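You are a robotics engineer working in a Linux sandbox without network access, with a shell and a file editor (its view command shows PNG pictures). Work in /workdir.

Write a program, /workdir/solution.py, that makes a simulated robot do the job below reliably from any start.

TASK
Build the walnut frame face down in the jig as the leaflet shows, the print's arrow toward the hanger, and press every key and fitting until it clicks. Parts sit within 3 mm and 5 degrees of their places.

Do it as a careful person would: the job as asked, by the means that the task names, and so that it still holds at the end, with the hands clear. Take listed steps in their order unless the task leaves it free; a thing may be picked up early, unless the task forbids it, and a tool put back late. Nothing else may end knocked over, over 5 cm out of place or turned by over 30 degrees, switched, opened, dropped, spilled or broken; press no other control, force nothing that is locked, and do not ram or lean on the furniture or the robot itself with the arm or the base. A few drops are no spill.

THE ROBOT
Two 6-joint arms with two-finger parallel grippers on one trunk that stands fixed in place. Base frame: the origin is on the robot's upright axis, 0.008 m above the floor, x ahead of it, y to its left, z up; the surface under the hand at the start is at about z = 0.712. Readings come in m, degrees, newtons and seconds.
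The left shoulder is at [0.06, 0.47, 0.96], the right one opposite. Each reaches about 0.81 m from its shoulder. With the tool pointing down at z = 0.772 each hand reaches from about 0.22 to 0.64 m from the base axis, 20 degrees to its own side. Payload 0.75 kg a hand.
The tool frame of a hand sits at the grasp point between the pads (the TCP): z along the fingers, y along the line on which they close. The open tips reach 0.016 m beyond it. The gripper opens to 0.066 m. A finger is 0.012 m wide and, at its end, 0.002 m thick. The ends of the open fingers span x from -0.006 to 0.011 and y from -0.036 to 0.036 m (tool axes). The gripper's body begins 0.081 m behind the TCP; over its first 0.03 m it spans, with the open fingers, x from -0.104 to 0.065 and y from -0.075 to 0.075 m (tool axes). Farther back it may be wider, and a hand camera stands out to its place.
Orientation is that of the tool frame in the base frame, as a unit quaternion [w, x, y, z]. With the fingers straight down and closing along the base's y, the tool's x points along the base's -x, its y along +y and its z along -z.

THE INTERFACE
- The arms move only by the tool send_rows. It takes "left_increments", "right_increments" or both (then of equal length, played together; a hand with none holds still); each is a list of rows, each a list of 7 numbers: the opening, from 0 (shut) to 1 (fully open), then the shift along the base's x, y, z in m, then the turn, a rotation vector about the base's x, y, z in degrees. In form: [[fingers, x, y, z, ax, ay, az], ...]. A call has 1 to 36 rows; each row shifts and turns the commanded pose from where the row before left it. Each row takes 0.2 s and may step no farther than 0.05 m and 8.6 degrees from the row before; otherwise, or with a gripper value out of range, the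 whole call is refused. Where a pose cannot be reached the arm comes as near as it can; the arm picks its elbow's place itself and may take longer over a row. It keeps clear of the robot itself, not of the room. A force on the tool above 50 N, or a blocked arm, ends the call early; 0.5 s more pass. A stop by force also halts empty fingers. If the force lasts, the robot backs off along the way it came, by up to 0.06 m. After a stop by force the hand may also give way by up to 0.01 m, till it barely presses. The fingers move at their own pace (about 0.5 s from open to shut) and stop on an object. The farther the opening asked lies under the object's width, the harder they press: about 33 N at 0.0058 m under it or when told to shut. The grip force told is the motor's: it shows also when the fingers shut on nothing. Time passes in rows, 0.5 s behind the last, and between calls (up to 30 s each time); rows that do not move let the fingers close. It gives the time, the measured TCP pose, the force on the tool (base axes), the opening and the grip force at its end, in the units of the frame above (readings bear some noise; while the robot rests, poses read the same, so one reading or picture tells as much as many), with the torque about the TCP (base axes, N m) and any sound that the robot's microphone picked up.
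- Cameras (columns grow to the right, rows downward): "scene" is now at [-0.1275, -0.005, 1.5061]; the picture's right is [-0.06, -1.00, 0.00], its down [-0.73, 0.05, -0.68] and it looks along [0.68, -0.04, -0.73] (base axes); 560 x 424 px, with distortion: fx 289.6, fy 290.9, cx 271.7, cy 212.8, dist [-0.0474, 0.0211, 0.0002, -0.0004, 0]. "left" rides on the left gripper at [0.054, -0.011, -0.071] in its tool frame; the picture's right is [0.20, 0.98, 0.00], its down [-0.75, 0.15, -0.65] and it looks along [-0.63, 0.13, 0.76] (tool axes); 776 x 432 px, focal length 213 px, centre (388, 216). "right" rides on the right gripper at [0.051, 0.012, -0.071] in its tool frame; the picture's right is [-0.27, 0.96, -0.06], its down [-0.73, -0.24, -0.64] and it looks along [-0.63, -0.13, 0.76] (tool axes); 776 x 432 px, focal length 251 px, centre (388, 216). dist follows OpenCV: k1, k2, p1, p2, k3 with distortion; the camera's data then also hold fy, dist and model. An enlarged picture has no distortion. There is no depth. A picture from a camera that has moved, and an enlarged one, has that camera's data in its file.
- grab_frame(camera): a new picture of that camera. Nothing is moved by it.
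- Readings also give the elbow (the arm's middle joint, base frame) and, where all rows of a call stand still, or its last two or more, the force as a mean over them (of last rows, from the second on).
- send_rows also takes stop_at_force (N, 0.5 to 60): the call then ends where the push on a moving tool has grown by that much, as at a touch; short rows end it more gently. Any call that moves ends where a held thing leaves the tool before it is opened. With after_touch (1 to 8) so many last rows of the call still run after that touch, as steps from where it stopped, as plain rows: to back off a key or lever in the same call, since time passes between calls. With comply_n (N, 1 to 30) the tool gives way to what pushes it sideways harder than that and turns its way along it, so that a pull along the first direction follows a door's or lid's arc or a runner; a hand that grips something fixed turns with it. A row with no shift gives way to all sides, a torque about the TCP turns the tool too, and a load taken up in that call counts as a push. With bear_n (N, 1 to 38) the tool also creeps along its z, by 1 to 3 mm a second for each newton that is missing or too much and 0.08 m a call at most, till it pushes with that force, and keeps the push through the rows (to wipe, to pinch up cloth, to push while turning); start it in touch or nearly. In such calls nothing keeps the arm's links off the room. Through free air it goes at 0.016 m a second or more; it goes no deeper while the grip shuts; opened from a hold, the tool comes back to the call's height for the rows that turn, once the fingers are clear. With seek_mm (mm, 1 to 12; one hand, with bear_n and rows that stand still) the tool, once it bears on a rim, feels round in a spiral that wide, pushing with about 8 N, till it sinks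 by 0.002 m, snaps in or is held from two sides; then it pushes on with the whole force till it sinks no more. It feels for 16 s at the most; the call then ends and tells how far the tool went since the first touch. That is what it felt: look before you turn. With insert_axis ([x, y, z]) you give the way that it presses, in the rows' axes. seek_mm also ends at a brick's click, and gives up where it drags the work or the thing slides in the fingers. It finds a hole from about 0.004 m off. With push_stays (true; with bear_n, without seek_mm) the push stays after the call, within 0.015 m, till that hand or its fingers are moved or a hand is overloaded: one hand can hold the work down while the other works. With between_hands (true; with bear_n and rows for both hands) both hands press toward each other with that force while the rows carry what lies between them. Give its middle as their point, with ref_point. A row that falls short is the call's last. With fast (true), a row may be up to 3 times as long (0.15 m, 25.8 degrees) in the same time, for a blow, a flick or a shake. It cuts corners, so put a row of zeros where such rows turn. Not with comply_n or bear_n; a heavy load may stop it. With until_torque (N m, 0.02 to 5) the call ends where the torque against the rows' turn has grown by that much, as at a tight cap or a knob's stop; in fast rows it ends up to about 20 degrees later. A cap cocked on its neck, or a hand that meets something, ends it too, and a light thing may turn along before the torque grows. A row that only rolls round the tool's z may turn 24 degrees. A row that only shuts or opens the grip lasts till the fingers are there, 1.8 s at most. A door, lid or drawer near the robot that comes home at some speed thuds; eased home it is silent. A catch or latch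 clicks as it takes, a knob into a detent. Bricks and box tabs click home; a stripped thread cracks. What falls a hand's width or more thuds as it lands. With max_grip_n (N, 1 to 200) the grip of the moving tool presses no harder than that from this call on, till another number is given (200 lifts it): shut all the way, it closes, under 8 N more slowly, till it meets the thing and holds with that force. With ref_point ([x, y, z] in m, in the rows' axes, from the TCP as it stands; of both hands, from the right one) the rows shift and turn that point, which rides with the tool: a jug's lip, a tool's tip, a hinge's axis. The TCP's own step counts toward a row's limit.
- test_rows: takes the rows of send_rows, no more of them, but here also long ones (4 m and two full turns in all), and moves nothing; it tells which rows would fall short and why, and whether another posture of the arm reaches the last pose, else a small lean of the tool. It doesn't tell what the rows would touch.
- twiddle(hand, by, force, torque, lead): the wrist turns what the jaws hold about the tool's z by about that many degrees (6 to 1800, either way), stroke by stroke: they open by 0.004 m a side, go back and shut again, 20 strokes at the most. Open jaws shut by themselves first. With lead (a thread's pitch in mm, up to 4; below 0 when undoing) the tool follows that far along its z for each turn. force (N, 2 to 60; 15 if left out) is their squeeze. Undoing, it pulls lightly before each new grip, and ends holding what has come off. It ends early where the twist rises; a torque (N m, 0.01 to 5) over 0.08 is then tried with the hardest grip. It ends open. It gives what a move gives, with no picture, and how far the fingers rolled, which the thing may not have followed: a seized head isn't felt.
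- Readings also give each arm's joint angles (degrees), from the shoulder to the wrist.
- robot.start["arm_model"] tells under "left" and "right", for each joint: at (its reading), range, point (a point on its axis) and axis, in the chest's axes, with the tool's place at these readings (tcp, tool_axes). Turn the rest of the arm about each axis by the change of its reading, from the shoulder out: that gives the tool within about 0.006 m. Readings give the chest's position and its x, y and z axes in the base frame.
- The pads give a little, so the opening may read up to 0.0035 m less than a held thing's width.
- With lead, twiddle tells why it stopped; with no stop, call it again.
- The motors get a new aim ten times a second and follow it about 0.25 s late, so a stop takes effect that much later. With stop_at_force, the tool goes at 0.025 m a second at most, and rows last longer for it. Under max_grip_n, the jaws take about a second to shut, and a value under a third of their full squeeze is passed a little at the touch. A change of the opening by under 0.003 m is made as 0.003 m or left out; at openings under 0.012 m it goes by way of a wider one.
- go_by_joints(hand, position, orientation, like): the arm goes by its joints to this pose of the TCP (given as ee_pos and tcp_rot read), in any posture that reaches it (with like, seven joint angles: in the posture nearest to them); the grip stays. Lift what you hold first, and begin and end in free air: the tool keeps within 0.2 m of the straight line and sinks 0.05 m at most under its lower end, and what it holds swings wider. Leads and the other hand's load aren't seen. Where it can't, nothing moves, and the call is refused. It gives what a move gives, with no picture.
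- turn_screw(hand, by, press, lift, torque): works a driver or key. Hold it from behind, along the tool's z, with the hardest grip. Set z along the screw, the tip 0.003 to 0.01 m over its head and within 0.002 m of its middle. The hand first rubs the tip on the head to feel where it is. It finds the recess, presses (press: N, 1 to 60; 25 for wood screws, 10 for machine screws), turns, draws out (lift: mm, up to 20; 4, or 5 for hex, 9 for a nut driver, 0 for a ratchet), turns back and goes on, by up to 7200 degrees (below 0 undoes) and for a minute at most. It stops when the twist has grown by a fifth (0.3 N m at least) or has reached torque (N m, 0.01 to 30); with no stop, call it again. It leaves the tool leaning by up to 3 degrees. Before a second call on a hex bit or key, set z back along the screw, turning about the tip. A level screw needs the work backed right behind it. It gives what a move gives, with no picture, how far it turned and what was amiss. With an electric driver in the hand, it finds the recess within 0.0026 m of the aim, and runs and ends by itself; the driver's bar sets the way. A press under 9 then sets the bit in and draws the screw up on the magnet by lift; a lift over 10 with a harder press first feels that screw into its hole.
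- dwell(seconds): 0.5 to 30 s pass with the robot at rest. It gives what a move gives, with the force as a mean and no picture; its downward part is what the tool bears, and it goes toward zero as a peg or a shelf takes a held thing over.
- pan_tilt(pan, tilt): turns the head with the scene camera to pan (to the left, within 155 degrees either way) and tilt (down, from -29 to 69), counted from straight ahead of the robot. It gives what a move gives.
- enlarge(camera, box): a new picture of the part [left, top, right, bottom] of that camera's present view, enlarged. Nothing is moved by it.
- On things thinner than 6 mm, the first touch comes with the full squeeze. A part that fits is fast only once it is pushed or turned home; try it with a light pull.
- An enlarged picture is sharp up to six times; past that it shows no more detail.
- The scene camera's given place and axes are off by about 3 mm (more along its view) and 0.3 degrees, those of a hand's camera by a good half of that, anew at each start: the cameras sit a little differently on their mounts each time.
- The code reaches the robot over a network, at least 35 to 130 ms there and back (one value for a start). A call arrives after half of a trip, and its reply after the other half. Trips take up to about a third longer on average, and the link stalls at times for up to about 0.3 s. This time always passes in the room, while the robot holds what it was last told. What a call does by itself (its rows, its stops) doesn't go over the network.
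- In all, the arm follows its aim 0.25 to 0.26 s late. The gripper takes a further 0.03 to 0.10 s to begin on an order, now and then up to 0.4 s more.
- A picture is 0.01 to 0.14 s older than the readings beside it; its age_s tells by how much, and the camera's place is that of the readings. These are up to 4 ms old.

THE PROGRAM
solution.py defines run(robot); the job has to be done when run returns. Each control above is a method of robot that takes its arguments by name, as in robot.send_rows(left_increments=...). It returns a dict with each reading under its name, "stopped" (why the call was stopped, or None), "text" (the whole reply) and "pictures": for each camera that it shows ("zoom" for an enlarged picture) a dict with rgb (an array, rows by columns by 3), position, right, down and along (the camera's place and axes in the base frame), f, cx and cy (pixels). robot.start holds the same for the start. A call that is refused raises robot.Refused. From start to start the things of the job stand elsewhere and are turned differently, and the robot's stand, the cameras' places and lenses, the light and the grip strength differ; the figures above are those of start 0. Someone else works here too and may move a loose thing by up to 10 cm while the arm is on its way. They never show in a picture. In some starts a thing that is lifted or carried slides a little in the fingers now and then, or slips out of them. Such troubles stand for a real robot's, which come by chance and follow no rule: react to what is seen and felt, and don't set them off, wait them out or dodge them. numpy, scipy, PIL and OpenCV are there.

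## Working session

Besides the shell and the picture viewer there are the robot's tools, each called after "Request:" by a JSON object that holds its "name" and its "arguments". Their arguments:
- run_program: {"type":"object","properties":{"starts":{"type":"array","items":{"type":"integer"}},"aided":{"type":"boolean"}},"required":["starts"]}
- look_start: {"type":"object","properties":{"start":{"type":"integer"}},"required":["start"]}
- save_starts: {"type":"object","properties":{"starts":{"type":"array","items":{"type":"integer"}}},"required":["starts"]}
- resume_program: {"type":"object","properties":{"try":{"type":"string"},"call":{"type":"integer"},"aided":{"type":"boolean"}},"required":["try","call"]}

Start 0 reads:
time_s: 0.0
left_ee_pos: [0.3517, 0.0403, 0.9806]
left_tcp_rot: [-0.005, 0.001, 1.0, 0.008]
left_force: [-0.1, -0.4, 0.7]
left_ft_torque: [0.01, 0.0, 0.01]
left_grip_width: 0.066
left_finger_force: 0.1
left_joint angles: [55.8, 35.6, 0.0, 52.2, 0.0, 93.2, 55.7]
left_elbow: [0.1851, 0.2849, 1.169]
right_ee_pos: [0.3476, -0.3465, 1.0399]
right_tcp_rot: [-0.005, -0.001, 1.0, -0.003]
right_force: [0.1, -1.0, 0.3]
right_ft_torque: [0.02, -0.02, -0.02]
right_grip_width: 0.066
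right_finger_force: 0.0
right_joint angles: [23.3, -8.1, 0.0, 103.1, 0.0, 85.8, 23.2]
right_elbow: [0.0751, -0.4631, 1.265]
chest position: [-0.0002, 0.0, 0.9598]
chest axes: [[1.0, 0.0, 0.0], [0.0, 1.0, 0.0], [0.0, 0.0, 1.0]]
head pan, tilt: [-3.6, 47.1]
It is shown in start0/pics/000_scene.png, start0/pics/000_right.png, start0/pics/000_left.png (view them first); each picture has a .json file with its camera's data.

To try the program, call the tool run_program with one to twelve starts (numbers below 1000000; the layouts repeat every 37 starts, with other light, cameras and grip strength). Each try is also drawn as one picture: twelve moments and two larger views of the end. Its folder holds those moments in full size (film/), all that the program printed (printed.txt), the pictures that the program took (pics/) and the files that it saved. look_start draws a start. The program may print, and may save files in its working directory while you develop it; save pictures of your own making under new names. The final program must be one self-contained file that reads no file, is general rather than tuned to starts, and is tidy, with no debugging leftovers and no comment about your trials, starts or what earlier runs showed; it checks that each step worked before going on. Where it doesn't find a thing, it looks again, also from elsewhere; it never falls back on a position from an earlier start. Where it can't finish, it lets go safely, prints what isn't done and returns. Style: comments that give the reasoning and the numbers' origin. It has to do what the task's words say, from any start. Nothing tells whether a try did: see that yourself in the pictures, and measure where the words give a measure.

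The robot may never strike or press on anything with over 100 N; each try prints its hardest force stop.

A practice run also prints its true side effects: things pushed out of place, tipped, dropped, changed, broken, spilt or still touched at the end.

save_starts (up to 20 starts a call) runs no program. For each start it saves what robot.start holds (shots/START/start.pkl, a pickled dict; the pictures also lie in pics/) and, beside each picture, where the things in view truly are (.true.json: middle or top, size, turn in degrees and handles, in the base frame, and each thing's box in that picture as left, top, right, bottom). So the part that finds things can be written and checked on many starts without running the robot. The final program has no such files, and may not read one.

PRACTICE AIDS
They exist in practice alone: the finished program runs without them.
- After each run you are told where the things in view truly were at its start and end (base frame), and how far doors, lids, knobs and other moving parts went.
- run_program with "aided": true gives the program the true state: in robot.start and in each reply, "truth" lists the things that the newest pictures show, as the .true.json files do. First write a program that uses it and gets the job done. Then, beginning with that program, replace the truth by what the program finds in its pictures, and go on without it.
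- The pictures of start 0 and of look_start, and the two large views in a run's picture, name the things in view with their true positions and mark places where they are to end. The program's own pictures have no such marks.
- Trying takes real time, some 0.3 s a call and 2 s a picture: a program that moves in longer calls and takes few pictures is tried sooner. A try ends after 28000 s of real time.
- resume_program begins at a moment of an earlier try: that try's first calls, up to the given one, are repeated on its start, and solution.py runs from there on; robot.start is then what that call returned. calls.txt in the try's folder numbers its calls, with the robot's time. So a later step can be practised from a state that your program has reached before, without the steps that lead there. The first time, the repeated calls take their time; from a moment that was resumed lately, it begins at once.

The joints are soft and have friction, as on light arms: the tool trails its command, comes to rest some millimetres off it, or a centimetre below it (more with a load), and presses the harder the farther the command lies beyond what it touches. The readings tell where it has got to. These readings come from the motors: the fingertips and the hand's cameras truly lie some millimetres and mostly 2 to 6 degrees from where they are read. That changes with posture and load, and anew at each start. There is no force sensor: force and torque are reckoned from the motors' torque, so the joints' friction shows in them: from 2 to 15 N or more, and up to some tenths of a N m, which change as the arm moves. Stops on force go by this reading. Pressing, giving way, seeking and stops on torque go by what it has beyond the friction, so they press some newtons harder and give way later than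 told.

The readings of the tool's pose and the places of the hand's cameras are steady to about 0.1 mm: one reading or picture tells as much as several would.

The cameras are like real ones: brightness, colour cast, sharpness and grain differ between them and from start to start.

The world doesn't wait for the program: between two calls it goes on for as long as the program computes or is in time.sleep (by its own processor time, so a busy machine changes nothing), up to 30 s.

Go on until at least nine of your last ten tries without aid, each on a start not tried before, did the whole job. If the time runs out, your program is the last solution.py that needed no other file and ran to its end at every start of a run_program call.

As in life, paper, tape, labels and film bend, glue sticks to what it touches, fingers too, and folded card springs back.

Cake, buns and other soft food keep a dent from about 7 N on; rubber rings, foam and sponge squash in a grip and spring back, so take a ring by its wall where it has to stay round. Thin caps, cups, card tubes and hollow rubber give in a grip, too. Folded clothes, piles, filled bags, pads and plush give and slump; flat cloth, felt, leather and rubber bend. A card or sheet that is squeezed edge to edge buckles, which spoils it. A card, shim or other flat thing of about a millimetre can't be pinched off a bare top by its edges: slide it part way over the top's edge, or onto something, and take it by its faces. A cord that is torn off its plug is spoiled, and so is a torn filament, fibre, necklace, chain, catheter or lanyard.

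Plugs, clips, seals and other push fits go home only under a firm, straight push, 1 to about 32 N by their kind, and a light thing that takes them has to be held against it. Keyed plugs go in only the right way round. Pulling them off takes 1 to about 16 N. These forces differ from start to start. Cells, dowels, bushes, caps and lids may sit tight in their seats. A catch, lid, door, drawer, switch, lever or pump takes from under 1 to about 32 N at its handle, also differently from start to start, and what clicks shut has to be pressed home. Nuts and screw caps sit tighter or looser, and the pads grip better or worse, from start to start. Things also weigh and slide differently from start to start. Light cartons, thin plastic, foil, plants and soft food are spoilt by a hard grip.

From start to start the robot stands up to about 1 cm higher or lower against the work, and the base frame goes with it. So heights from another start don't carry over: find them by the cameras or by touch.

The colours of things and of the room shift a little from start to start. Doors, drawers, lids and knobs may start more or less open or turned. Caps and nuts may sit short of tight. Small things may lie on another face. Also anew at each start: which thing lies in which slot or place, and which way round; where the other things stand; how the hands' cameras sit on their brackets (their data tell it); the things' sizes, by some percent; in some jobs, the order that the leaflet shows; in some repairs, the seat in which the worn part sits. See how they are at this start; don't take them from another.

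```bash
cd /workdir; ls -laR . | head -50; cat start0/pics/*.json; nproc; free -g
```

```text
.:
total 16
drwxr-xr-x  4 agent agent 4096 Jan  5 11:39 .
drwxr-xr-x 22 root  root  4096 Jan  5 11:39 ..
drwxr-xr-x  2 agent agent 4096 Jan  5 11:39 pics
drwxr-xr-x  3 agent agent 4096 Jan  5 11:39 start0

./pics:
total 8
drwxr-xr-x 2 agent agent 4096 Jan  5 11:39 .
drwxr-xr-x 4 agent agent 4096 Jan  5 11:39 ..

./start0:
total 12
drwxr-xr-x 3 agent agent 4096 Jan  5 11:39 .
drwxr-xr-x 4 agent agent 4096 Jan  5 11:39 ..
drwxr-xr-x 2 agent agent 4096 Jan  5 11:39 pics

./start0/pics:
total 1300
drwxr-xr-x 2 agent agent   4096 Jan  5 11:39 .
drwxr-xr-x 3 agent agent   4096 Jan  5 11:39 ..
-rw-r--r-- 1 agent agent    198 Jan  1  1970 000_left.json
-rw-r--r-- 1 agent agent 477025 Jan  1  1970 000_left.png
-rw-r--r-- 1 agent agent    198 Jan  1  1970 000_right.json
-rw-r--r-- 1 agent agent 464960 Jan  1  1970 000_right.png
-rw-r--r-- 1 agent agent    278 Jan  1  1970 000_scene.json
-rw-r--r-- 1 agent agent 362028 Jan  1  1970 000_scene.png
{"position": [0.2981, 0.0284, 1.0521], "right": [-0.1959, 0.9804, 0.0207], "down": [0.7552, 0.1373, 0.6409], "along": [0.6255, 0.1411, -0.7673], "f": 212.7, "cx": 388.0, "cy": 216.0, "age_s": 0.033}{"position": [0.2977, -0.3344, 1.111], "right": [0.2645, 0.9632, 0.0491], "down": [0.7344, -0.2341, 0.637], "along": [0.6251, -0.1324, -0.7692], "f": 251.2, "cx": 388.0, "cy": 216.0, "age_s": 0.019}{"position": [-0.1275, -0.005, 1.5061], "right": [-0.0629, -0.998, 0.0], "down": [-0.7313, 0.0461, -0.6805], "along": [0.6792, -0.0428, -0.7327], "f": 289.6, "cx": 271.7, "cy": 212.8, "fy": 290.9, "dist": [-0.0474, 0.0211, 0.0002, -0.0004, 0], "model": "radial", "age_s": 0.031}2
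               total        used        free      shared  buff/cache   available
Mem:               3           0           3           0           0           3
Swap:              0           0           0
```

View /workdir/start0/pics/000_scene.png

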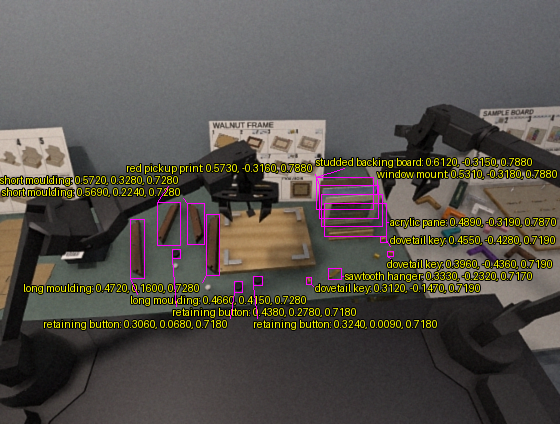

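View /workdir/start0/pics/000_right.png

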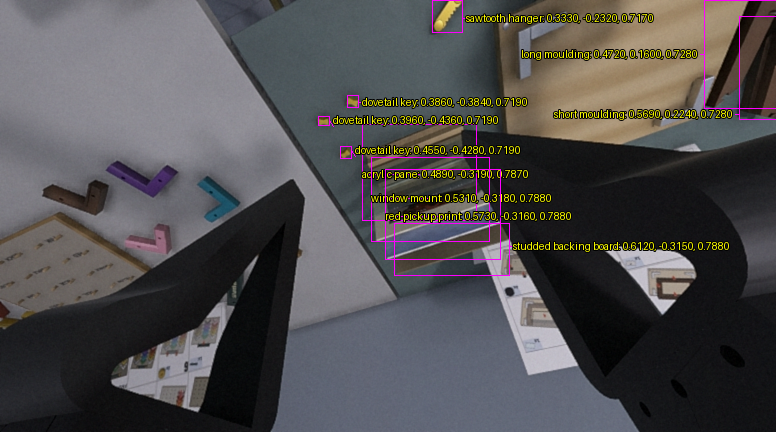

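View /workdir/start0/pics/000_left.png

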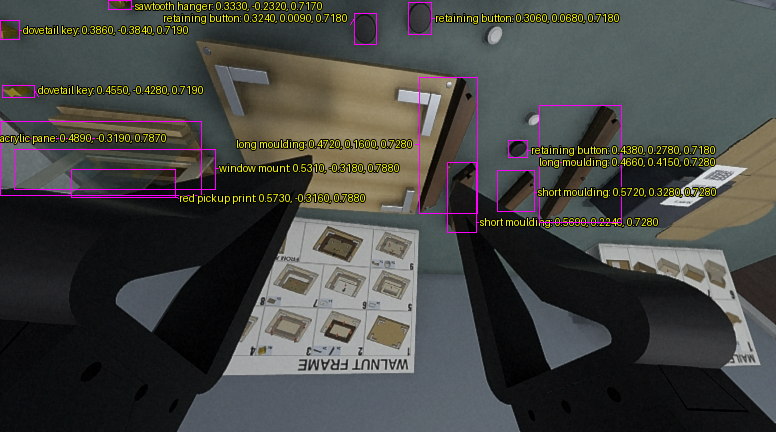

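Request:
{"name": "save_starts", "arguments": {"starts": [0,1,2,3,4,5,6,7,8,9,10,11]}}

```text
shots/0: start.pkl, pics/000_scene.true.json, pics/000_right.true.json, pics/000_left.true.json
shots/1: start.pkl, pics/000_scene.true.json, pics/000_right.true.json, pics/000_left.true.json
shots/2: start.pkl, pics/000_scene.true.json, pics/000_right.true.json, pics/000_left.true.json
shots/3: start.pkl, pics/000_scene.true.json, pics/000_right.true.json, pics/000_left.true.json
shots/4: start.pkl, pics/000_scene.true.json, pics/000_right.true.json, pics/000_left.true.json
shots/5: start.pkl, pics/000_scene.true.json, pics/000_right.true.json, pics/000_left.true.json
shots/6: start.pkl, pics/000_scene.true.json, pics/000_right.true.json, pics/000_left.true.json
shots/7: start.pkl, pics/000_scene.true.json, pics/000_right.true.json, pics/000_left.true.json
shots/8: start.pkl, pics/000_scene.true.json, pics/000_right.true.json, pics/000_left.true.json
shots/9: start.pkl, pics/000_scene.true.json, pics/000_right.true.json, pics/000_left.true.json
shots/10: start.pkl, pics/000_scene.true.json, pics/000_right.true.json, pics/000_left.true.json
shots/11: start.pkl, pics/000_scene.true.json, pics/000_right.true.json, pics/000_left.true.json
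```

```bash
cd /workdir; python3 -c "import sys,cv2,scipy,numpy;print(sys.version,cv2.__version__,scipy.__version__,numpy.__version__)"; pip list 2>/dev/null; which gcc g++
```

```text
3.13.15 (main, Aug  5 2026, 12:25:43) [GCC 15.3.0] 4.12.0 1.16.1 2.3.5which: no gcc in (/usr/local/sbin:/usr/local/bin:/usr/sbin:/usr/bin:/sbin:/bin)
which: no g++ in (/usr/local/sbin:/usr/local/bin:/usr/sbin:/usr/bin:/sbin:/bin)
```

```bash
cd /workdir; ls -R shots/0; cat shots/0/pics/000_scene.true.json; echo; python3 -c "
import pickle
d=pickle.load(open('shots/0/start.pkl','rb'))
for k,v in d.items():
    if k=='pictures':
        for c,p in v.items(): print(c,{a:(b if a!='rgb' else b.shape) for a,b in p.items()})
    else: print(k,repr(v))
"
```

```text
shots/0:
pics
start.pkl

shots/0/pics:
000_left.json
000_left.png
000_left.true.json
000_right.json
000_right.png
000_right.true.json
000_scene.json
000_scene.png
000_scene.true.json
{"time_s": 0.0, "things": [{"name": "long moulding", "centre": [0.472, 0.16, 0.728], "size": [0.24, 0.032, 0.034], "yaw": 2.0, "tilt": 0, "foot_top_z": [0.711, 0.745], "box": [206, 214, 219, 275]}, {"name": "short moulding", "centre": [0.569, 0.224, 0.728], "size": [0.188, 0.032, 0.034], "yaw": -165.0, "tilt": 0, "foot_top_z": [0.711, 0.745], "box": [187, 203, 204, 244]}, {"name": "long moulding", "centre": [0.466, 0.415, 0.728], "size": [0.24, 0.032, 0.034], "yaw": 16.0, "tilt": 0, "foot_top_z": [0.711, 0.745], "box": [130, 219, 144, 278]}, {"name": "short moulding", "centre": [0.572, 0.328, 0.728], "size": [0.188, 0.032, 0.034], "yaw": -9.0, "tilt": 0, "foot_top_z": [0.711, 0.745], "box": [157, 202, 180, 245]}, {"name": "acrylic pane", "centre": [0.489, -0.319, 0.787], "size": [0.188, 0.135, 0.003], "yaw": -88.0, "tilt": 87, "foot_top_z": [0.72, 0.855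], "box": [324, 203, 386, 236]}, {"name": "window mount", "centre": [0.531, -0.318, 0.788], "size": [0.188, 0.135, 0.003], "yaw": -88.0, "tilt": 87, "foot_top_z": [0.72, 0.855], "box": [321, 194, 382, 226]}, {"name": "red pickup print", "centre": [0.573, -0.316, 0.788], "size": [0.188, 0.135, 0.003], "yaw": -88.0, "tilt": 87, "foot_top_z": [0.72, 0.855], "box": [319, 185, 378, 218]}, {"name": "studded backing board", "centre": [0.612, -0.315, 0.788], "size": [0.188, 0.135, 0.01], "yaw": -88.0, "tilt": 87, "foot_top_z": [0.72, 0.855], "box": [316, 177, 373, 209]}, {"name": "dovetail key", "centre": [0.312, -0.147, 0.719], "size": [0.017, 0.017, 0.015], "yaw": 150.0, "tilt": 0, "foot_top_z": [0.711, 0.726], "box": [306, 277, 311, 284]}, {"name": "retaining button", "centre": [0.438, 0.278, 0.718], "size": [0.025, 0.025, 0.013], "yaw": 17.0, "tilt": 0, "foot_top_z": [0.711, 0.724], "box": [172, 249, 180, 258]}, {"name": "dovetail key", "centre": [0.386, -0.384, 0.719], "size": [0.017, 0.017, 0.015], "yaw": 7.0, "tilt": 0, "foot_top_z": [0.711, 0.726]}, {"name": "retaining button", "centre": [0.324, 0.009, 0.718], "size": [0.025, 0.025, 0.013], "yaw": 7.0, "tilt": 0, "foot_top_z": [0.711, 0.724], "box": [253, 276, 262, 285]}, {"name": "dovetail key", "centre": [0.396, -0.436, 0.719], "size": [0.017, 0.017, 0.015], "yaw": -156.0, "tilt": 0, "foot_top_z": [0.711, 0.726], "box": [387, 251, 393, 256]}, {"name": "dovetail key", "centre": [0.455, -0.428, 0.719], "size": [0.017, 0.017, 0.015], "yaw": 60.0, "tilt": 0, "foot_top_z": [0.711, 0.726], "box": [380, 236, 386, 242]}, {"name": "retaining button", "centre": [0.306, 0.068, 0.718], "size": [0.025, 0.025, 0.013], "yaw": 114.0, "tilt": 0, "foot_top_z": [0.711, 0.724], "box": [234, 281, 242, 292]}, {"name": "sawtooth hanger", "centre":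 [0.333, -0.232, 0.717], "size": [0.046, 0.013, 0.012], "yaw": 124.0, "tilt": 0, "foot_top_z": [0.712, 0.723], "box": [328, 268, 341, 279]}]}
stopped None
text 'time_s: 0.0\nleft_ee_pos: [0.3517, 0.0403, 0.9806]\nleft_tcp_rot: [-0.005, 0.001, 1.0, 0.008]\nleft_force: [-0.1, -0.4, 0.7]\nleft_ft_torque: [0.01, 0.0, 0.01]\nleft_grip_width: 0.066\nleft_finger_force: 0.1\nleft_joint angles: [55.8, 35.6, 0.0, 52.2, 0.0, 93.2, 55.7]\nleft_elbow: [0.1851, 0.2849, 1.169]\nright_ee_pos: [0.3476, -0.3465, 1.0399]\nright_tcp_rot: [-0.005, -0.001, 1.0, -0.003]\nright_force: [0.1, -1.0, 0.3]\nright_ft_torque: [0.02, -0.02, -0.02]\nright_grip_width: 0.066\nright_finger_force: 0.0\nright_joint angles: [23.3, -8.1, 0.0, 103.1, 0.0, 85.8, 23.2]\nright_elbow: [0.0751, -0.4631, 1.265]\nchest position: [-0.0002, 0.0, 0.9598]\nchest axes: [[1.0, 0.0, 0.0], [0.0, 1.0, 0.0], [0.0, 0.0, 1.0]]\nhead pan, tilt: [-3.6, 47.1]'
time_s 0.0
left_ee_pos [0.3517, 0.0403, 0.9806]
left_tcp_rot [-0.005, 0.001, 1.0, 0.008]
left_force [-0.1, -0.4, 0.7]
left_ft_torque [0.01, 0.0, 0.01]
left_grip_width 0.066
left_finger_force 0.1
left_joint angles [55.8, 35.6, 0.0, 52.2, 0.0, 93.2, 55.7]
left_elbow [0.1851, 0.2849, 1.169]
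right_ee_pos [0.3476, -0.3465, 1.0399]
right_tcp_rot [-0.005, -0.001, 1.0, -0.003]
right_force [0.1, -1.0, 0.3]
right_ft_torque [0.02, -0.02, -0.02]
right_grip_width 0.066
right_finger_force 0.0
right_joint angles [23.3, -8.1, 0.0, 103.1, 0.0, 85.8, 23.2]
right_elbow [0.0751, -0.4631, 1.265]
chest position [-0.0002, 0.0, 0.9598]
chest axes [[1.0, 0.0, 0.0], [0.0, 1.0, 0.0], [0.0, 0.0, 1.0]]
head pan, tilt [-3.6, 47.1]
scene {'position': array([-0.1275, -0.005 ,  1.5061]), 'right': array([-0.0629, -0.998 ,  0.    ]), 'down': array([-0.7313,  0.0461, -0.6805]), 'along': array([ 0.6792, -0.0428, -0.7327]), 'f': 289.6, 'cx': 271.7, 'cy': 212.8, 'fy': 290.9, 'dist': array([-0.0474,  0.0211,  0.0002, -0.0004,  0.    ]), 'model': 'radial', 'age_s': 0.031, 'rgb': (424, 560, 3)}
right {'position': array([ 0.2977, -0.3344,  1.111 ]), 'right': array([0.2645, 0.9632, 0.0491]), 'down': array([ 0.7344, -0.2341,  0.637 ]), 'along': array([ 0.6251, -0.1324, -0.7692]), 'f': 251.2, 'cx': 388.0, 'cy': 216.0, 'age_s': 0.019, 'rgb': (432, 776, 3)}
left {'position': array([0.2981, 0.0284, 1.0521]), 'right': array([-0.1959,  0.9804,  0.0207]), 'down': array([0.7552, 0.1373, 0.6409]), 'along': array([ 0.6255,  0.1411, -0.7673]), 'f': 212.7, 'cx': 388.0, 'cy': 216.0, 'age_s': 0.033, 'rgb': (432, 776, 3)}
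arm_model {'left': {'at': [55.84, 35.63, 0.0, 52.23, 0.03, 93.2, 55.7], 'range': [[-175.0, 175.0], [-104.0, 70.0], [0.0, 0.0], [2.0, 178.0], [-175.0, 175.0], [-105.0, 126.0], [-175.0, 175.0]], 'point': [[0.06, 0.47, -0.0481], [0.06, 0.47, 0.0], [0.06, 0.47, 0.0], [0.1853, 0.2853, 0.2091], [0.2975, 0.12, 0.2166], [0.3536, 0.0373, 0.2204], [0.3525, 0.0388, 0.1156]], 'axis': [[0.0, 0.0, -1.0], [0.8275, 0.5615, 0.0], [0.0, 0.0, 0.0], [0.8275, 0.5615, 0.0], [-0.5611, 0.8269, -0.0374], [0.8275, 0.5615, -0.0005], [0.0108, -0.015, 0.9998]], 'slides': [False, False, False, False, False, False, False], 'tcp': [0.3516, 0.0403, 0.0207], 'tool_axes': [[-0.9999, 0.0015, 0.01], [0.0017, 0.9999, 0.0149], [-0.01, 0.015, -0.9998]]}, 'right': {'at': [23.26, -8.12, 0.0, 103.06, -0.03, 85.76, 23.16], 'range': [[-175.0, 175.0], [-104.0, 70.0], [0.0, 0.0], [2.0, 178.0], [-175.0, 175.0], [-105.0, 126.0], [-175.0, 175.0]], 'point': [[0.06, -0.47, -0.048], [0.06, -0.47, 0.0], [0.06, -0.47, 0.0], [0.0752, -0.4634, 0.3054], [0.2583, -0.3847, 0.2882], [0.3498, -0.3454, 0.2795], [0.3487, -0.346, 0.1748]], 'axis': [[0.0, 0.0, 1.0], [-0.395, 0.9187, 0.0], [0.0, 0.0, 0.0], [-0.395, 0.9187, 0.0], [0.9153, 0.3935, -0.0863], [-0.395, 0.9187, -0.0005], [-0.0112, -0.0053, -0.9999]], 'slides': [False, False, False, False, False, False, False], 'tcp': [0.3477, -0.3465, 0.0798], 'tool_axes': [[-0.9999, -0.001, 0.0104], [-0.001, 1.0, -0.0053], [-0.0104, -0.0053, -0.9999]]}}
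```

```bash
cd /workdir; mkdir -p v; python3 -c "
import pickle,cv2,numpy as np
ims=[]
for s in range(12):
    d=pickle.load(open(f'shots/{s}/start.pkl','rb'))
    ims.append(d['pictures']['scene']['rgb'][...,::-1])
cv2.imwrite('v/m.png',np.vstack([np.hstack(ims[i*3:i*3+3]) for i in range(4)]))
"
```

```text
(no output)
```

View /workdir/v/m.png

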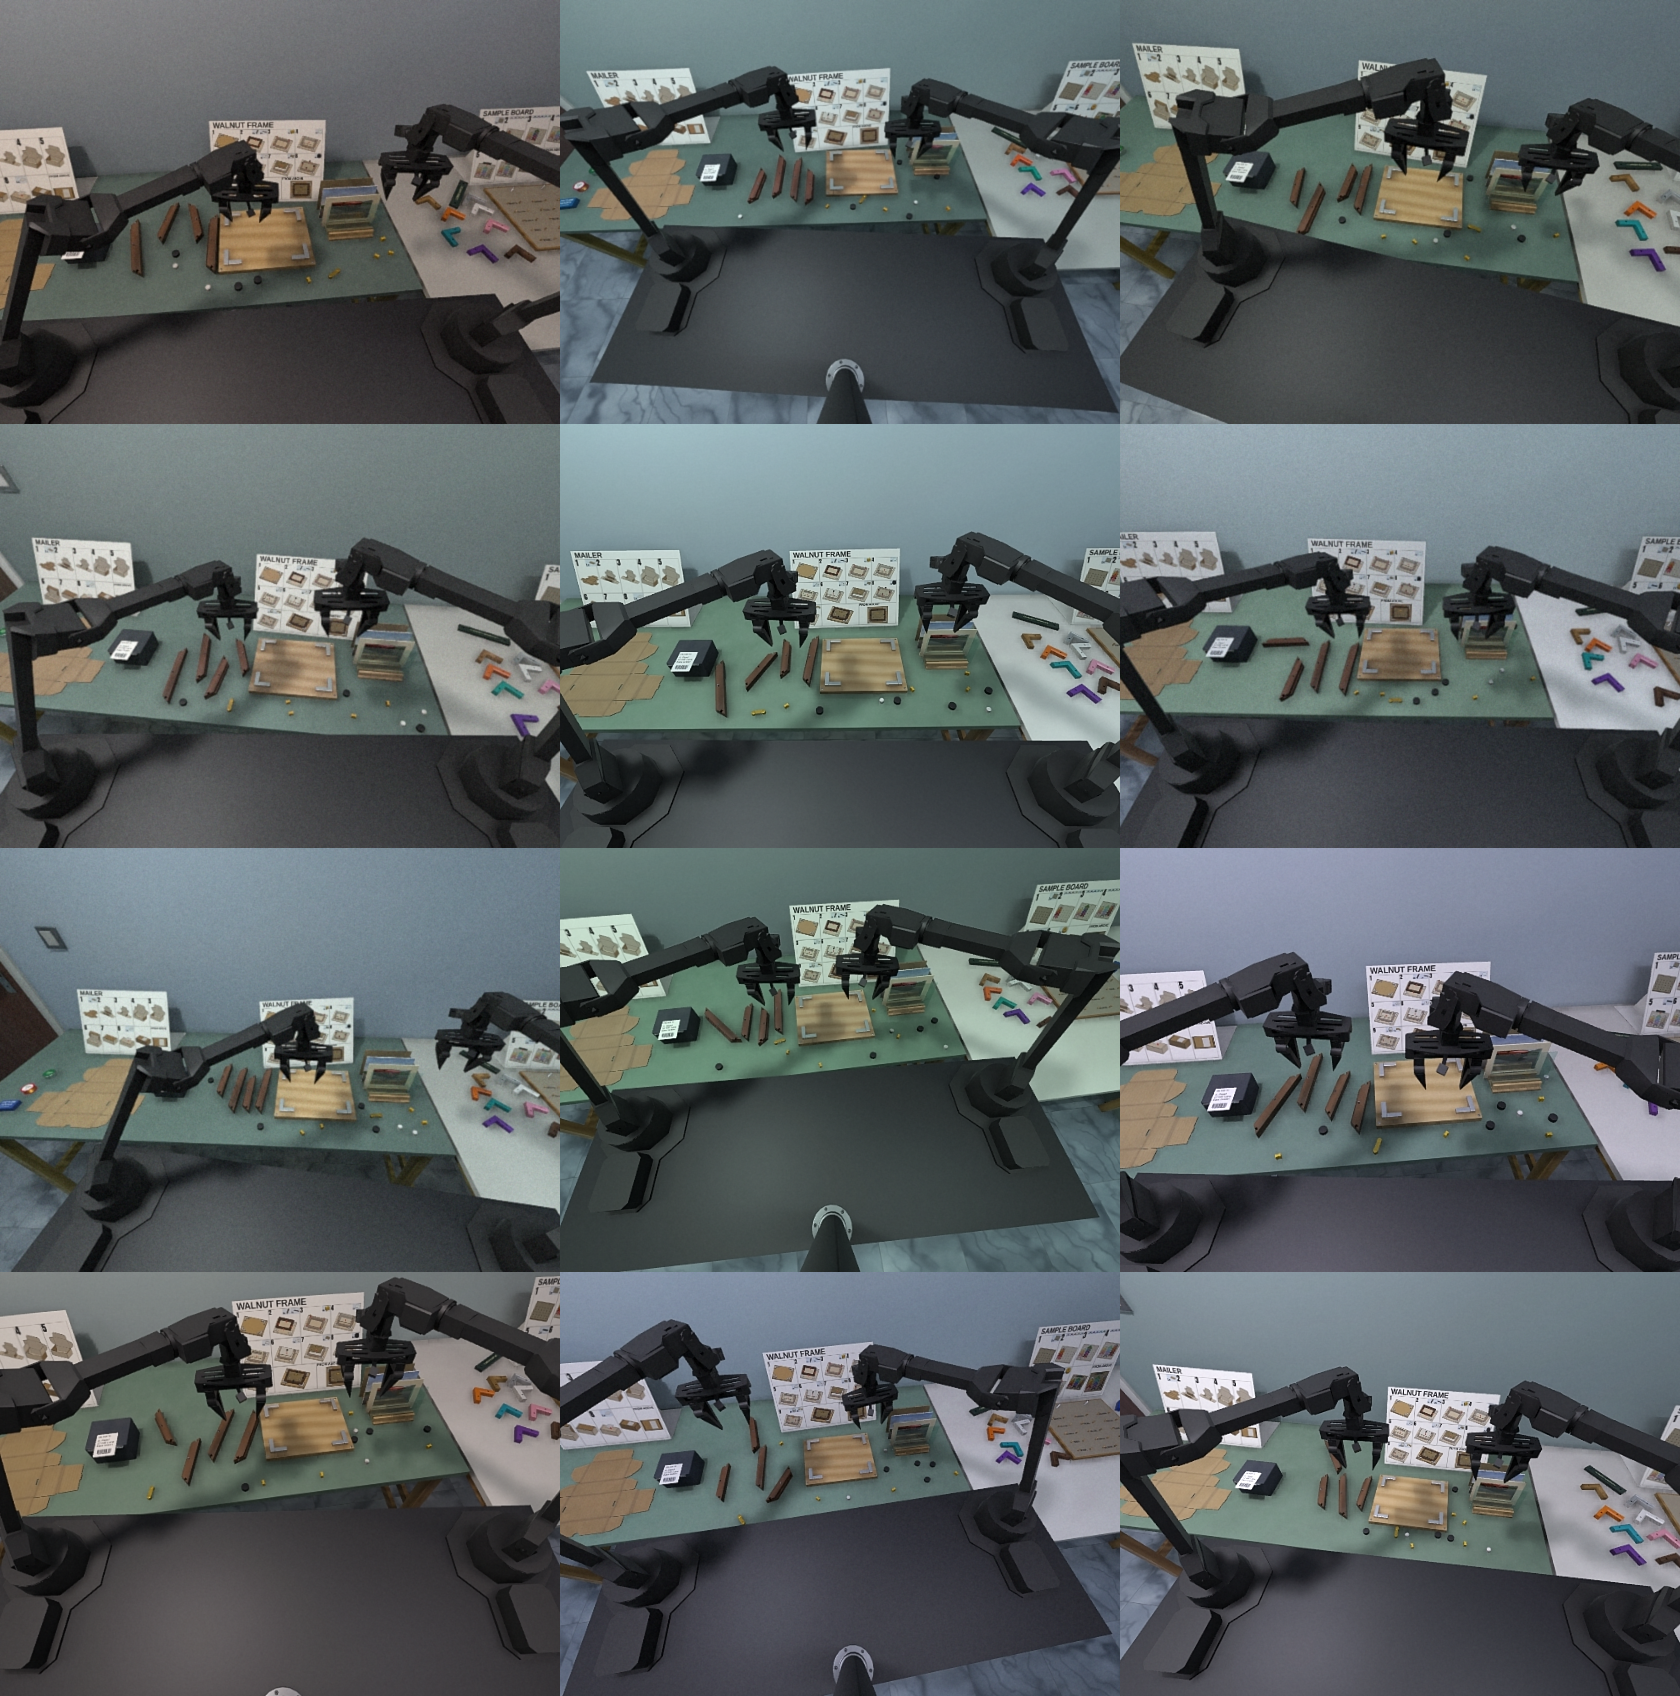

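```bash
cd /workdir; cat > solution.py <<'EOF'
import numpy as np, cv2, pickle
from scipy.spatial.transform import Rotation as Rot
def proj(p, X):
    X=np.atleast_2d(X)-p['position']
    x=X@p['right']/(X@p['along']); y=X@p['down']/(X@p['along'])
    if 'dist' in p:
        k=p['dist']; r=x*x+y*y; s=1+k[0]*r+k[1]*r*r
        x,y=x*s,y*s
    return np.c_[p['cx']+p['f']*x,p['cy']+p.get('fy',p['f'])*y]
def run(robot):
    s=robot.start
    L=np.array([0.25,0.55,1.0])-s['left_ee_pos']; R=np.array([0.25,-0.55,1.0])-s['right_ee_pos']
    n=16
    r=robot.send_rows(left_increments=[[1,*(L/n),0,0,0]]*n,right_increments=[[1,*(R/n),0,0,0]]*n)
    print(r['text']); print(r.keys(), r['pictures'].keys())
    r=robot.grab_frame(camera='scene')
    print(r['text']); print(r.get('truth'))
    p=r['pictures']['scene']
    def zoom(X,w):
        c=proj(p,np.array(X))[0]; h=w*424/560
        r=robot.enlarge(camera='scene',box=[int(c[0]-w/2),int(c[1]-h/2),int(c[0]+w/2),int(c[1]+h/2)])
        z=r['pictures']['zoom']; print(r['text']); print({a:(b if a!='rgb' else b.shape) for a,b in z.items()})
    zoom([0.72,0,0.85],140)
    for y in (0.08,-0.08):
        for z in (0.9,0.79): zoom([0.72,y,z],80)
    zoom([0.47,-0.01,0.72],120)
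    zoom([0.5,0.28,0.72],120)
    zoom([0.53,-0.32,0.76],93)
    zoom([0.35,-0.3,0.72],93)
    zoom([0.35,0.0,0.72],93)
EOF
```

```text
(no output)
```

Request:
{"name": "run_program", "arguments": {"starts": [0], "aided": true}}

```text
start 0: the program ran to its end; ended at 6 s after 12 calls; force stops 0; side effects: none; picture: runs/002_start0/film.png
truly, at the start (base frame, m): long moulding middle [0.472, 0.16, 0.728], turned 2.0 degrees; short moulding middle [0.569, 0.224, 0.728], turned -165.0 degrees; long moulding middle [0.466, 0.415, 0.728], turned 16.0 degrees; short moulding middle [0.572, 0.328, 0.728], turned -9.0 degrees; acrylic pane middle [0.489, -0.319, 0.787], turned -88.0 degrees; window mount middle [0.531, -0.318, 0.788], turned -88.0 degrees; red pickup print middle [0.573, -0.316, 0.788], turned -88.0 degrees; studded backing board middle [0.612, -0.315, 0.788], turned -88.0 degrees; dovetail key middle [0.312, -0.147, 0.719], turned 150.0 degrees; retaining button middle [0.438, 0.278, 0.718], turned 17.0 degrees; dovetail key middle [0.386, -0.384, 0.719], turned 7.0 degrees; retaining button middle [0.324, 0.009, 0.718], turned 7.0 degrees; dovetail key middle [0.396, -0.436, 0.719], turned -156.0 degrees; dovetail key middle [0.455, -0.428, 0.719], turned 60.0 degrees; retaining button middle [0.306, 0.068, 0.718], turned 114.0 degrees; sawtooth hanger middle [0.333, -0.232, 0.717], turned 124.0 degrees
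truly, at the end (base frame, m): long moulding middle [0.472, 0.16, 0.728], turned 2.0 degrees; short moulding middle [0.569, 0.224, 0.728], turned -165.0 degrees; long moulding middle [0.466, 0.415, 0.728], turned 16.0 degrees; short moulding middle [0.572, 0.328, 0.728], turned -9.0 degrees; acrylic pane middle [0.489, -0.319, 0.787], turned -88.0 degrees; window mount middle [0.531, -0.318, 0.788], turned -88.0 degrees; red pickup print middle [0.573, -0.316, 0.788], turned -88.0 degrees; studded backing board middle [0.612, -0.315, 0.788], turned -88.0 degrees; dovetail key middle [0.312, -0.147, 0.719], turned 150.0 degrees; retaining button middle [0.438, 0.278, 0.718], turned 17.0 degrees; dovetail key middle [0.386, -0.384, 0.719], turned 7.0 degrees; retaining button middle [0.324, 0.009, 0.718], turned 7.0 degrees; dovetail key middle [0.396, -0.436, 0.719], turned -156.0 degrees; dovetail key middle [0.455, -0.428, 0.719], turned 60.0 degrees; retaining button middle [0.306, 0.068, 0.718], turned 114.0 degrees; sawtooth hanger middle [0.333, -0.232, 0.717], turned 124.0 degrees
'cy': 609.1, 'age_s': 0.039, 'rgb': (420, 560, 3)}
6.88 times; it has an f, cx and cy of its own
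{'position': array([-0.1275, -0.005 ,  1.5061]), 'right': array([-0.0629, -0.998 ,  0.    ]), 'down': array([-0.7313,  0.0461, -0.6805]), 'along': array([ 0.6792, -0.0428, -0.7327]), 'f': 1992.1, 'cx': 533.8, 'cy': 446.1, 'age_s': 0.023, 'rgb': (420, 560, 3)}
6.86 times; it has an f, cx and cy of its own
{'position': array([-0.1275, -0.005 ,  1.5061]), 'right': array([-0.0629, -0.998 ,  0.    ]), 'down': array([-0.7313,  0.0461, -0.6805]), 'along': array([ 0.6792, -0.0428, -0.7327]), 'f': 1986.6, 'cx': 243.1, 'cy': 623.5, 'age_s': 0.017, 'rgb': (420, 560, 3)}
6.88 times; it has an f, cx and cy of its own
{'position': array([-0.1275, -0.005 ,  1.5061]), 'right': array([-0.0629, -0.998 ,  0.    ]), 'down': array([-0.7313,  0.0461, -0.6805]), 'along': array([ 0.6792, -0.0428, -0.7327]), 'f': 1992.1, 'cx': 243.2, 'cy': 459.4, 'age_s': 0.045, 'rgb': (420, 560, 3)}
4.62 times; it has an f, cx and cy of its own
{'position': array([-0.1275, -0.005 ,  1.5061]), 'right': array([-0.0629, -0.998 ,  0.    ]), 'down': array([-0.7313,  0.0461, -0.6805]), 'along': array([ 0.6792, -0.0428, -0.7327]), 'f': 1336.8, 'cx': 325.0, 'cy': 77.2, 'age_s': 0.016, 'rgb': (420, 560, 3)}
4.57 times; it has an f, cx and cy of its own
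{'position': array([-0.1275, -0.005 ,  1.5061]), 'right': array([-0.0629, -0.998 ,  0.    ]), 'down': array([-0.7313,  0.0461, -0.6805]), 'along': array([ 0.6792, -0.0428, -0.7327]), 'f': 1324.4, 'cx': 717.9, 'cy': 91.1, 'age_s': 0.03, 'rgb': (420, 560, 3)}
5.94 times; it has an f, cx and cy of its own
{'position': array([-0.1275, -0.005 ,  1.5061]), 'right': array([-0.0629, -0.998 ,  0.    ]), 'down': array([-0.7313,  0.0461, -0.6805]), 'along': array([ 0.6792, -0.0428, -0.7327]), 'f': 1721.5, 'cx': -186.1, 'cy': 190.8, 'age_s': 0.031, 'rgb': (420, 560, 3)}
5.92 times; it has an f, cx and cy of its own
{'position': array([-0.1275, -0.005 ,  1.5061]), 'right': array([-0.0629, -0.998 ,  0.    ]), 'down': array([-0.7313,  0.0461, -0.6805]), 'along': array([ 0.6792, -0.0428, -0.7327]), 'f': 1713.8, 'cx': -215.3, 'cy': -112.7, 'age_s': 0.019, 'rgb': (420, 560, 3)}
5.98 times; it has an f, cx and cy of its own
{'position': array([-0.1275, -0.005 ,  1.5061]), 'right': array([-0.0629, -0.998 ,  0.    ]), 'down': array([-0.7313,  0.0461, -0.6805]), 'along': array([ 0.6792, -0.0428, -0.7327]), 'f': 1730.8, 'cx': 353.2, 'cy': -144.2, 'age_s': 0.036, 'rgb': (420, 560, 3)}
```

```bash
cd /workdir; ls -R runs/002_start0; head -c 5000 runs/002_start0/printed.txt; cat runs/002_start0/calls.txt
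```

```text
runs/002_start0:
calls.txt
film
film.png
pics
printed.txt
solution.py

runs/002_start0/film:
00_0s.png
01_0s.png
02_0s.png
03_4s.png
04_4s.png
05_4s.png
06_4s.png
07_4s.png
08_4s.png
09_6s.png
10_6s.png
11_6s.png

runs/002_start0/pics:
000_left.json
000_left.png
000_right.json
000_right.png
000_scene.json
000_scene.png
002_scene.json
002_scene.png
003_zoom.json
003_zoom.png
004_zoom.json
004_zoom.png
005_zoom.json
005_zoom.png
006_zoom.json
006_zoom.png
007_zoom.json
007_zoom.png
008_zoom.json
008_zoom.png
009_zoom.json
009_zoom.png
010_zoom.json
010_zoom.png
011_zoom.json
011_zoom.png
012_zoom.json
012_zoom.png
time_s: 3.8
left_ee_pos: [0.2482, 0.5478, 1.0061]
left_tcp_rot: [-0.003, 0.003, 1.0, -0.003]
left_force: [1.3, 0.3, -0.5]
left_ft_torque: [0.06, -0.1, 0.02]
left_grip_width: 0.066
left_finger_force: 0.1
left_joint angles: [-22.6, -28.5, 0.0, 127.4, 0.2, 81.7, -23.0]
left_elbow: [-0.024, 0.4351, 1.252]
right_ee_pos: [0.2515, -0.55, 1.001]
right_tcp_rot: [-0.008, -0.002, 1.0, 0.004]
right_force: [4.8, -1.5, 2.3]
right_ft_torque: [0.06, 0.11, 0.02]
right_grip_width: 0.066
right_finger_force: 0.1
right_joint angles: [-22.7, -27.3, 0.0, 127.5, 0.0, 80.8, -23.0]
right_elbow: [-0.0178, -0.437, 1.2541]
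left joints allow a turn about the tool's z of: [150.0, -190.0]
right joints allow a turn about the tool's z of: [190.0, -150.0]
chest position: [-0.0002, 0.0, 0.9598]
chest axes: [[1.0, 0.0, 0.0], [0.0, 1.0, 0.0], [0.0, 0.0, 1.0]]
head pan, tilt: [-3.6, 47.1]
dict_keys(['stopped', 'text', 'time_s', 'left_ee_pos', 'left_tcp_rot', 'left_force', 'left_ft_torque', 'left_grip_width', 'left_finger_force', 'left_joint angles', 'left_elbow', 'right_ee_pos', 'right_tcp_rot', 'right_force', 'right_ft_torque', 'right_grip_width', 'right_finger_force', 'right_joint angles', 'right_elbow', "left joints allow a turn about the tool's z of", "right joints allow a turn about the tool's z of", 'chest position', 'chest axes', 'head pan, tilt', 'truth', 'pictures']) dict_keys([])
taken
[{'name': 'long moulding', 'centre': [0.472, 0.16, 0.728], 'size': [0.24, 0.032, 0.034], 'yaw': 2.0, 'tilt': 0, 'foot_top_z': [0.711, 0.745]}, {'name': 'short moulding', 'centre': [0.569, 0.224, 0.728], 'size': [0.188, 0.032, 0.034], 'yaw': -165.0, 'tilt': 0, 'foot_top_z': [0.711, 0.745]}, {'name': 'long moulding', 'centre': [0.466, 0.415, 0.728], 'size': [0.24, 0.032, 0.034], 'yaw': 16.0, 'tilt': 0, 'foot_top_z': [0.711, 0.745]}, {'name': 'short moulding', 'centre': [0.572, 0.328, 0.728], 'size': [0.188, 0.032, 0.034], 'yaw': -9.0, 'tilt': 0, 'foot_top_z': [0.711, 0.745]}, {'name': 'acrylic pane', 'centre': [0.489, -0.319, 0.787], 'size': [0.188, 0.135, 0.003], 'yaw': -88.0, 'tilt': 87, 'foot_top_z': [0.72, 0.855]}, {'name': 'window mount', 'centre': [0.531, -0.318, 0.788], 'size': [0.188, 0.135, 0.003], 'yaw': -88.0, 'tilt': 87, 'foot_top_z': [0.72, 0.855]}, {'name': 'red pickup print', 'centre': [0.573, -0.316, 0.788], 'size': [0.188, 0.135, 0.003], 'yaw': -88.0, 'tilt': 87, 'foot_top_z': [0.72, 0.855]},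 {'name': 'studded backing board', 'centre': [0.612, -0.315, 0.788], 'size': [0.188, 0.135, 0.01], 'yaw': -88.0, 'tilt': 87, 'foot_top_z': [0.72, 0.855]}, {'name': 'dovetail key', 'centre': [0.312, -0.147, 0.719], 'size': [0.017, 0.017, 0.015], 'yaw': 150.0, 'tilt': 0, 'foot_top_z': [0.711, 0.726]}, {'name': 'retaining button', 'centre': [0.438, 0.278, 0.718], 'size': [0.025, 0.025, 0.013], 'yaw': 17.0, 'tilt': 0, 'foot_top_z': [0.711, 0.724]}, {'name': 'dovetail key', 'centre': [0.386, -0.384, 0.719], 'size': [0.017, 0.017, 0.015], 'yaw': 7.0, 'tilt': 0, 'foot_top_z': [0.711, 0.726]}, {'name': 'retaining button', 'centre': [0.324, 0.009, 0.718], 'size': [0.025, 0.025, 0.013], 'yaw': 7.0, 'tilt': 0, 'foot_top_z': [0.711, 0.724]}, {'name': 'dovetail key', 'centre': [0.396, -0.436, 0.719], 'size': [0.017, 0.017, 0.015], 'yaw': -156.0, 'tilt': 0, 'foot_top_z': [0.711, 0.726]}, {'name': 'dovetail key', 'centre': [0.455, -0.428, 0.719], 'size': [0.017, 0.017, 0.015], 'yaw': 60.0, 'tilt': 0, 'foot_top_z': [0.711, 0.726]}, {'name': 'retaining button', 'centre': [0.306, 0.068, 0.718], 'size': [0.025, 0.025, 0.013], 'yaw': 114.0, 'tilt': 0, 'foot_top_z': [0.711, 0.724]}, {'name': 'sawtooth hanger', 'centre': [0.333, -0.232, 0.717], 'size': [0.046, 0.013, 0.012], 'yaw': 124.0, 'tilt': 0, 'foot_top_z': [0.712, 0.723]}]
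3.94 times; it has an f, cx and cy of its own
{'position': array([-0.1275, -0.005 ,  1.5061]), 'right': array([-0.0629, -0.998 ,  0.    ]), 'down': array([-0.7313,  0.0461, -0.6805]), 'along': array([ 0.6792, -0.0428, -0.7327]), 'f': 1142.4, 'cx': 346.5, 'cy': 399.5, 'age_s': 0.035, 'rgb': (420, 560, 3)}
6.84 times; it has an f, cx and cy of its own
{'position': array([-0.1275, -0.005 ,  1.5061]), 'right': array([-0.0629, -0.998 ,  0.    ]), 'down': array([-0.7313,  0.0461, -0.6805]), 'along': array([ 0.6792, -0.0428, -0.7327]), 'f': 1981.2, 'cx': 553.2, 'cy': 609.1, 'age_s': 0.039, 'rgb': (420, 560, 3)}
6.88 times; it has an f, cx and cy of its own
{'position': array([-0.1275, -0.005 ,  1.5061]), 'right': array([-0.0629, -0.998 ,  0.    ]), 'down': array([-0.7313,  0.0461, -0.6805]), 'along': array([ 0.6792, -0.0428, -0.7327]), 'f': 1992.1, 'cx': 533.8, 'cy': 446.1, 'age_s': 0.023, 'rgb': (420, 560, 3)}
6.86 times; it has an f, cx and cy of its own
{'position': array([-0.1275, -0.005 ,  1.5061]), 'right': array([-0.0629, -0.998 ,  0.    ]), 'down': array([-0.7313,  0.0461, -0.6805]), 'along': array([ 0.6792, -0.0428, -0.7327]), 'f': 1986.6, 'cx': 243.1, 'cy': 623.5, 'age_s': 0.017, 'rgb': (420, 560, 3)}
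6.88 times; it has an f, cx and cy of its ow1 3.8 s send_rows
2 4.0 s grab_frame
3 4.2 s enlarge
4 4.3 s enlarge
5 4.5 s enlarge
6 4.6 s enlarge
7 4.8 s enlarge
8 5.0 s enlarge
9 5.1 s enlarge
10 5.3 s enlarge
11 5.6 s enlarge
12 5.7 s enlarge
```

View /workdir/runs/002_start0/film.png

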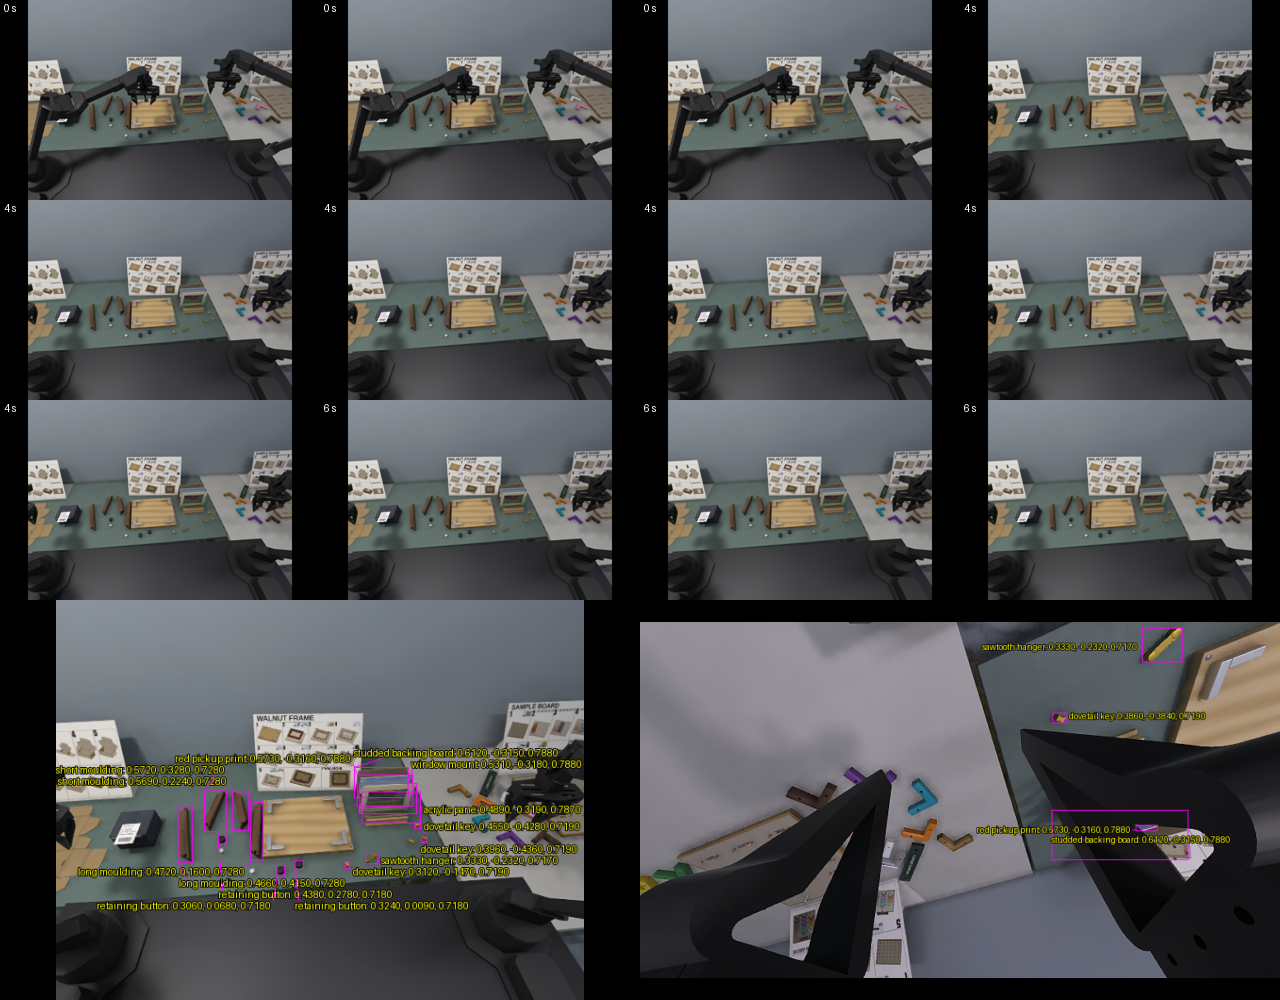

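```bash
cd /workdir; cat > mont.py <<'EOF'
import sys,cv2,numpy as np
def mont(files,cols,out='v/m.png',scale=1.0):
    ims=[cv2.imread(f) if isinstance(f,str) else f for f in files]
    ims=[cv2.resize(i,None,fx=scale,fy=scale,interpolation=cv2.INTER_CUBIC if scale>1 else cv2.INTER_AREA) for i in ims]
    h=max(i.shape[0] for i in ims); w=max(i.shape[1] for i in ims)
    rows=(len(ims)+cols-1)//cols
    M=np.zeros((rows*h,cols*w,3),np.uint8)
    for k,i in enumerate(ims):
        if isinstance(files[k],str): cv2.putText(i,files[k].split('/')[-1][:-4],(2,12),0,0.4,(0,255,255),1)
        M[k//cols*h:k//cols*h+i.shape[0],k%cols*w:k%cols*w+i.shape[1]]=i
    cv2.imwrite(out,M)
if __name__=='__main__':
    mont(sys.argv[3:],int(sys.argv[1]),scale=float(sys.argv[2]))
EOF
P=runs/002_start0/pics; python3 mont.py 2 1.5 $P/004_zoom.png $P/006_zoom.png $P/005_zoom.png $P/007_zoom.png; cp v/m.png v/a.png;  python3 mont.py 2 1.4 $P/008_zoom.png $P/009_zoom.png $P/010_zoom.png $P/011_zoom.png $P/012_zoom.png $P/003_zoom.png
```

```text
(no output)
```

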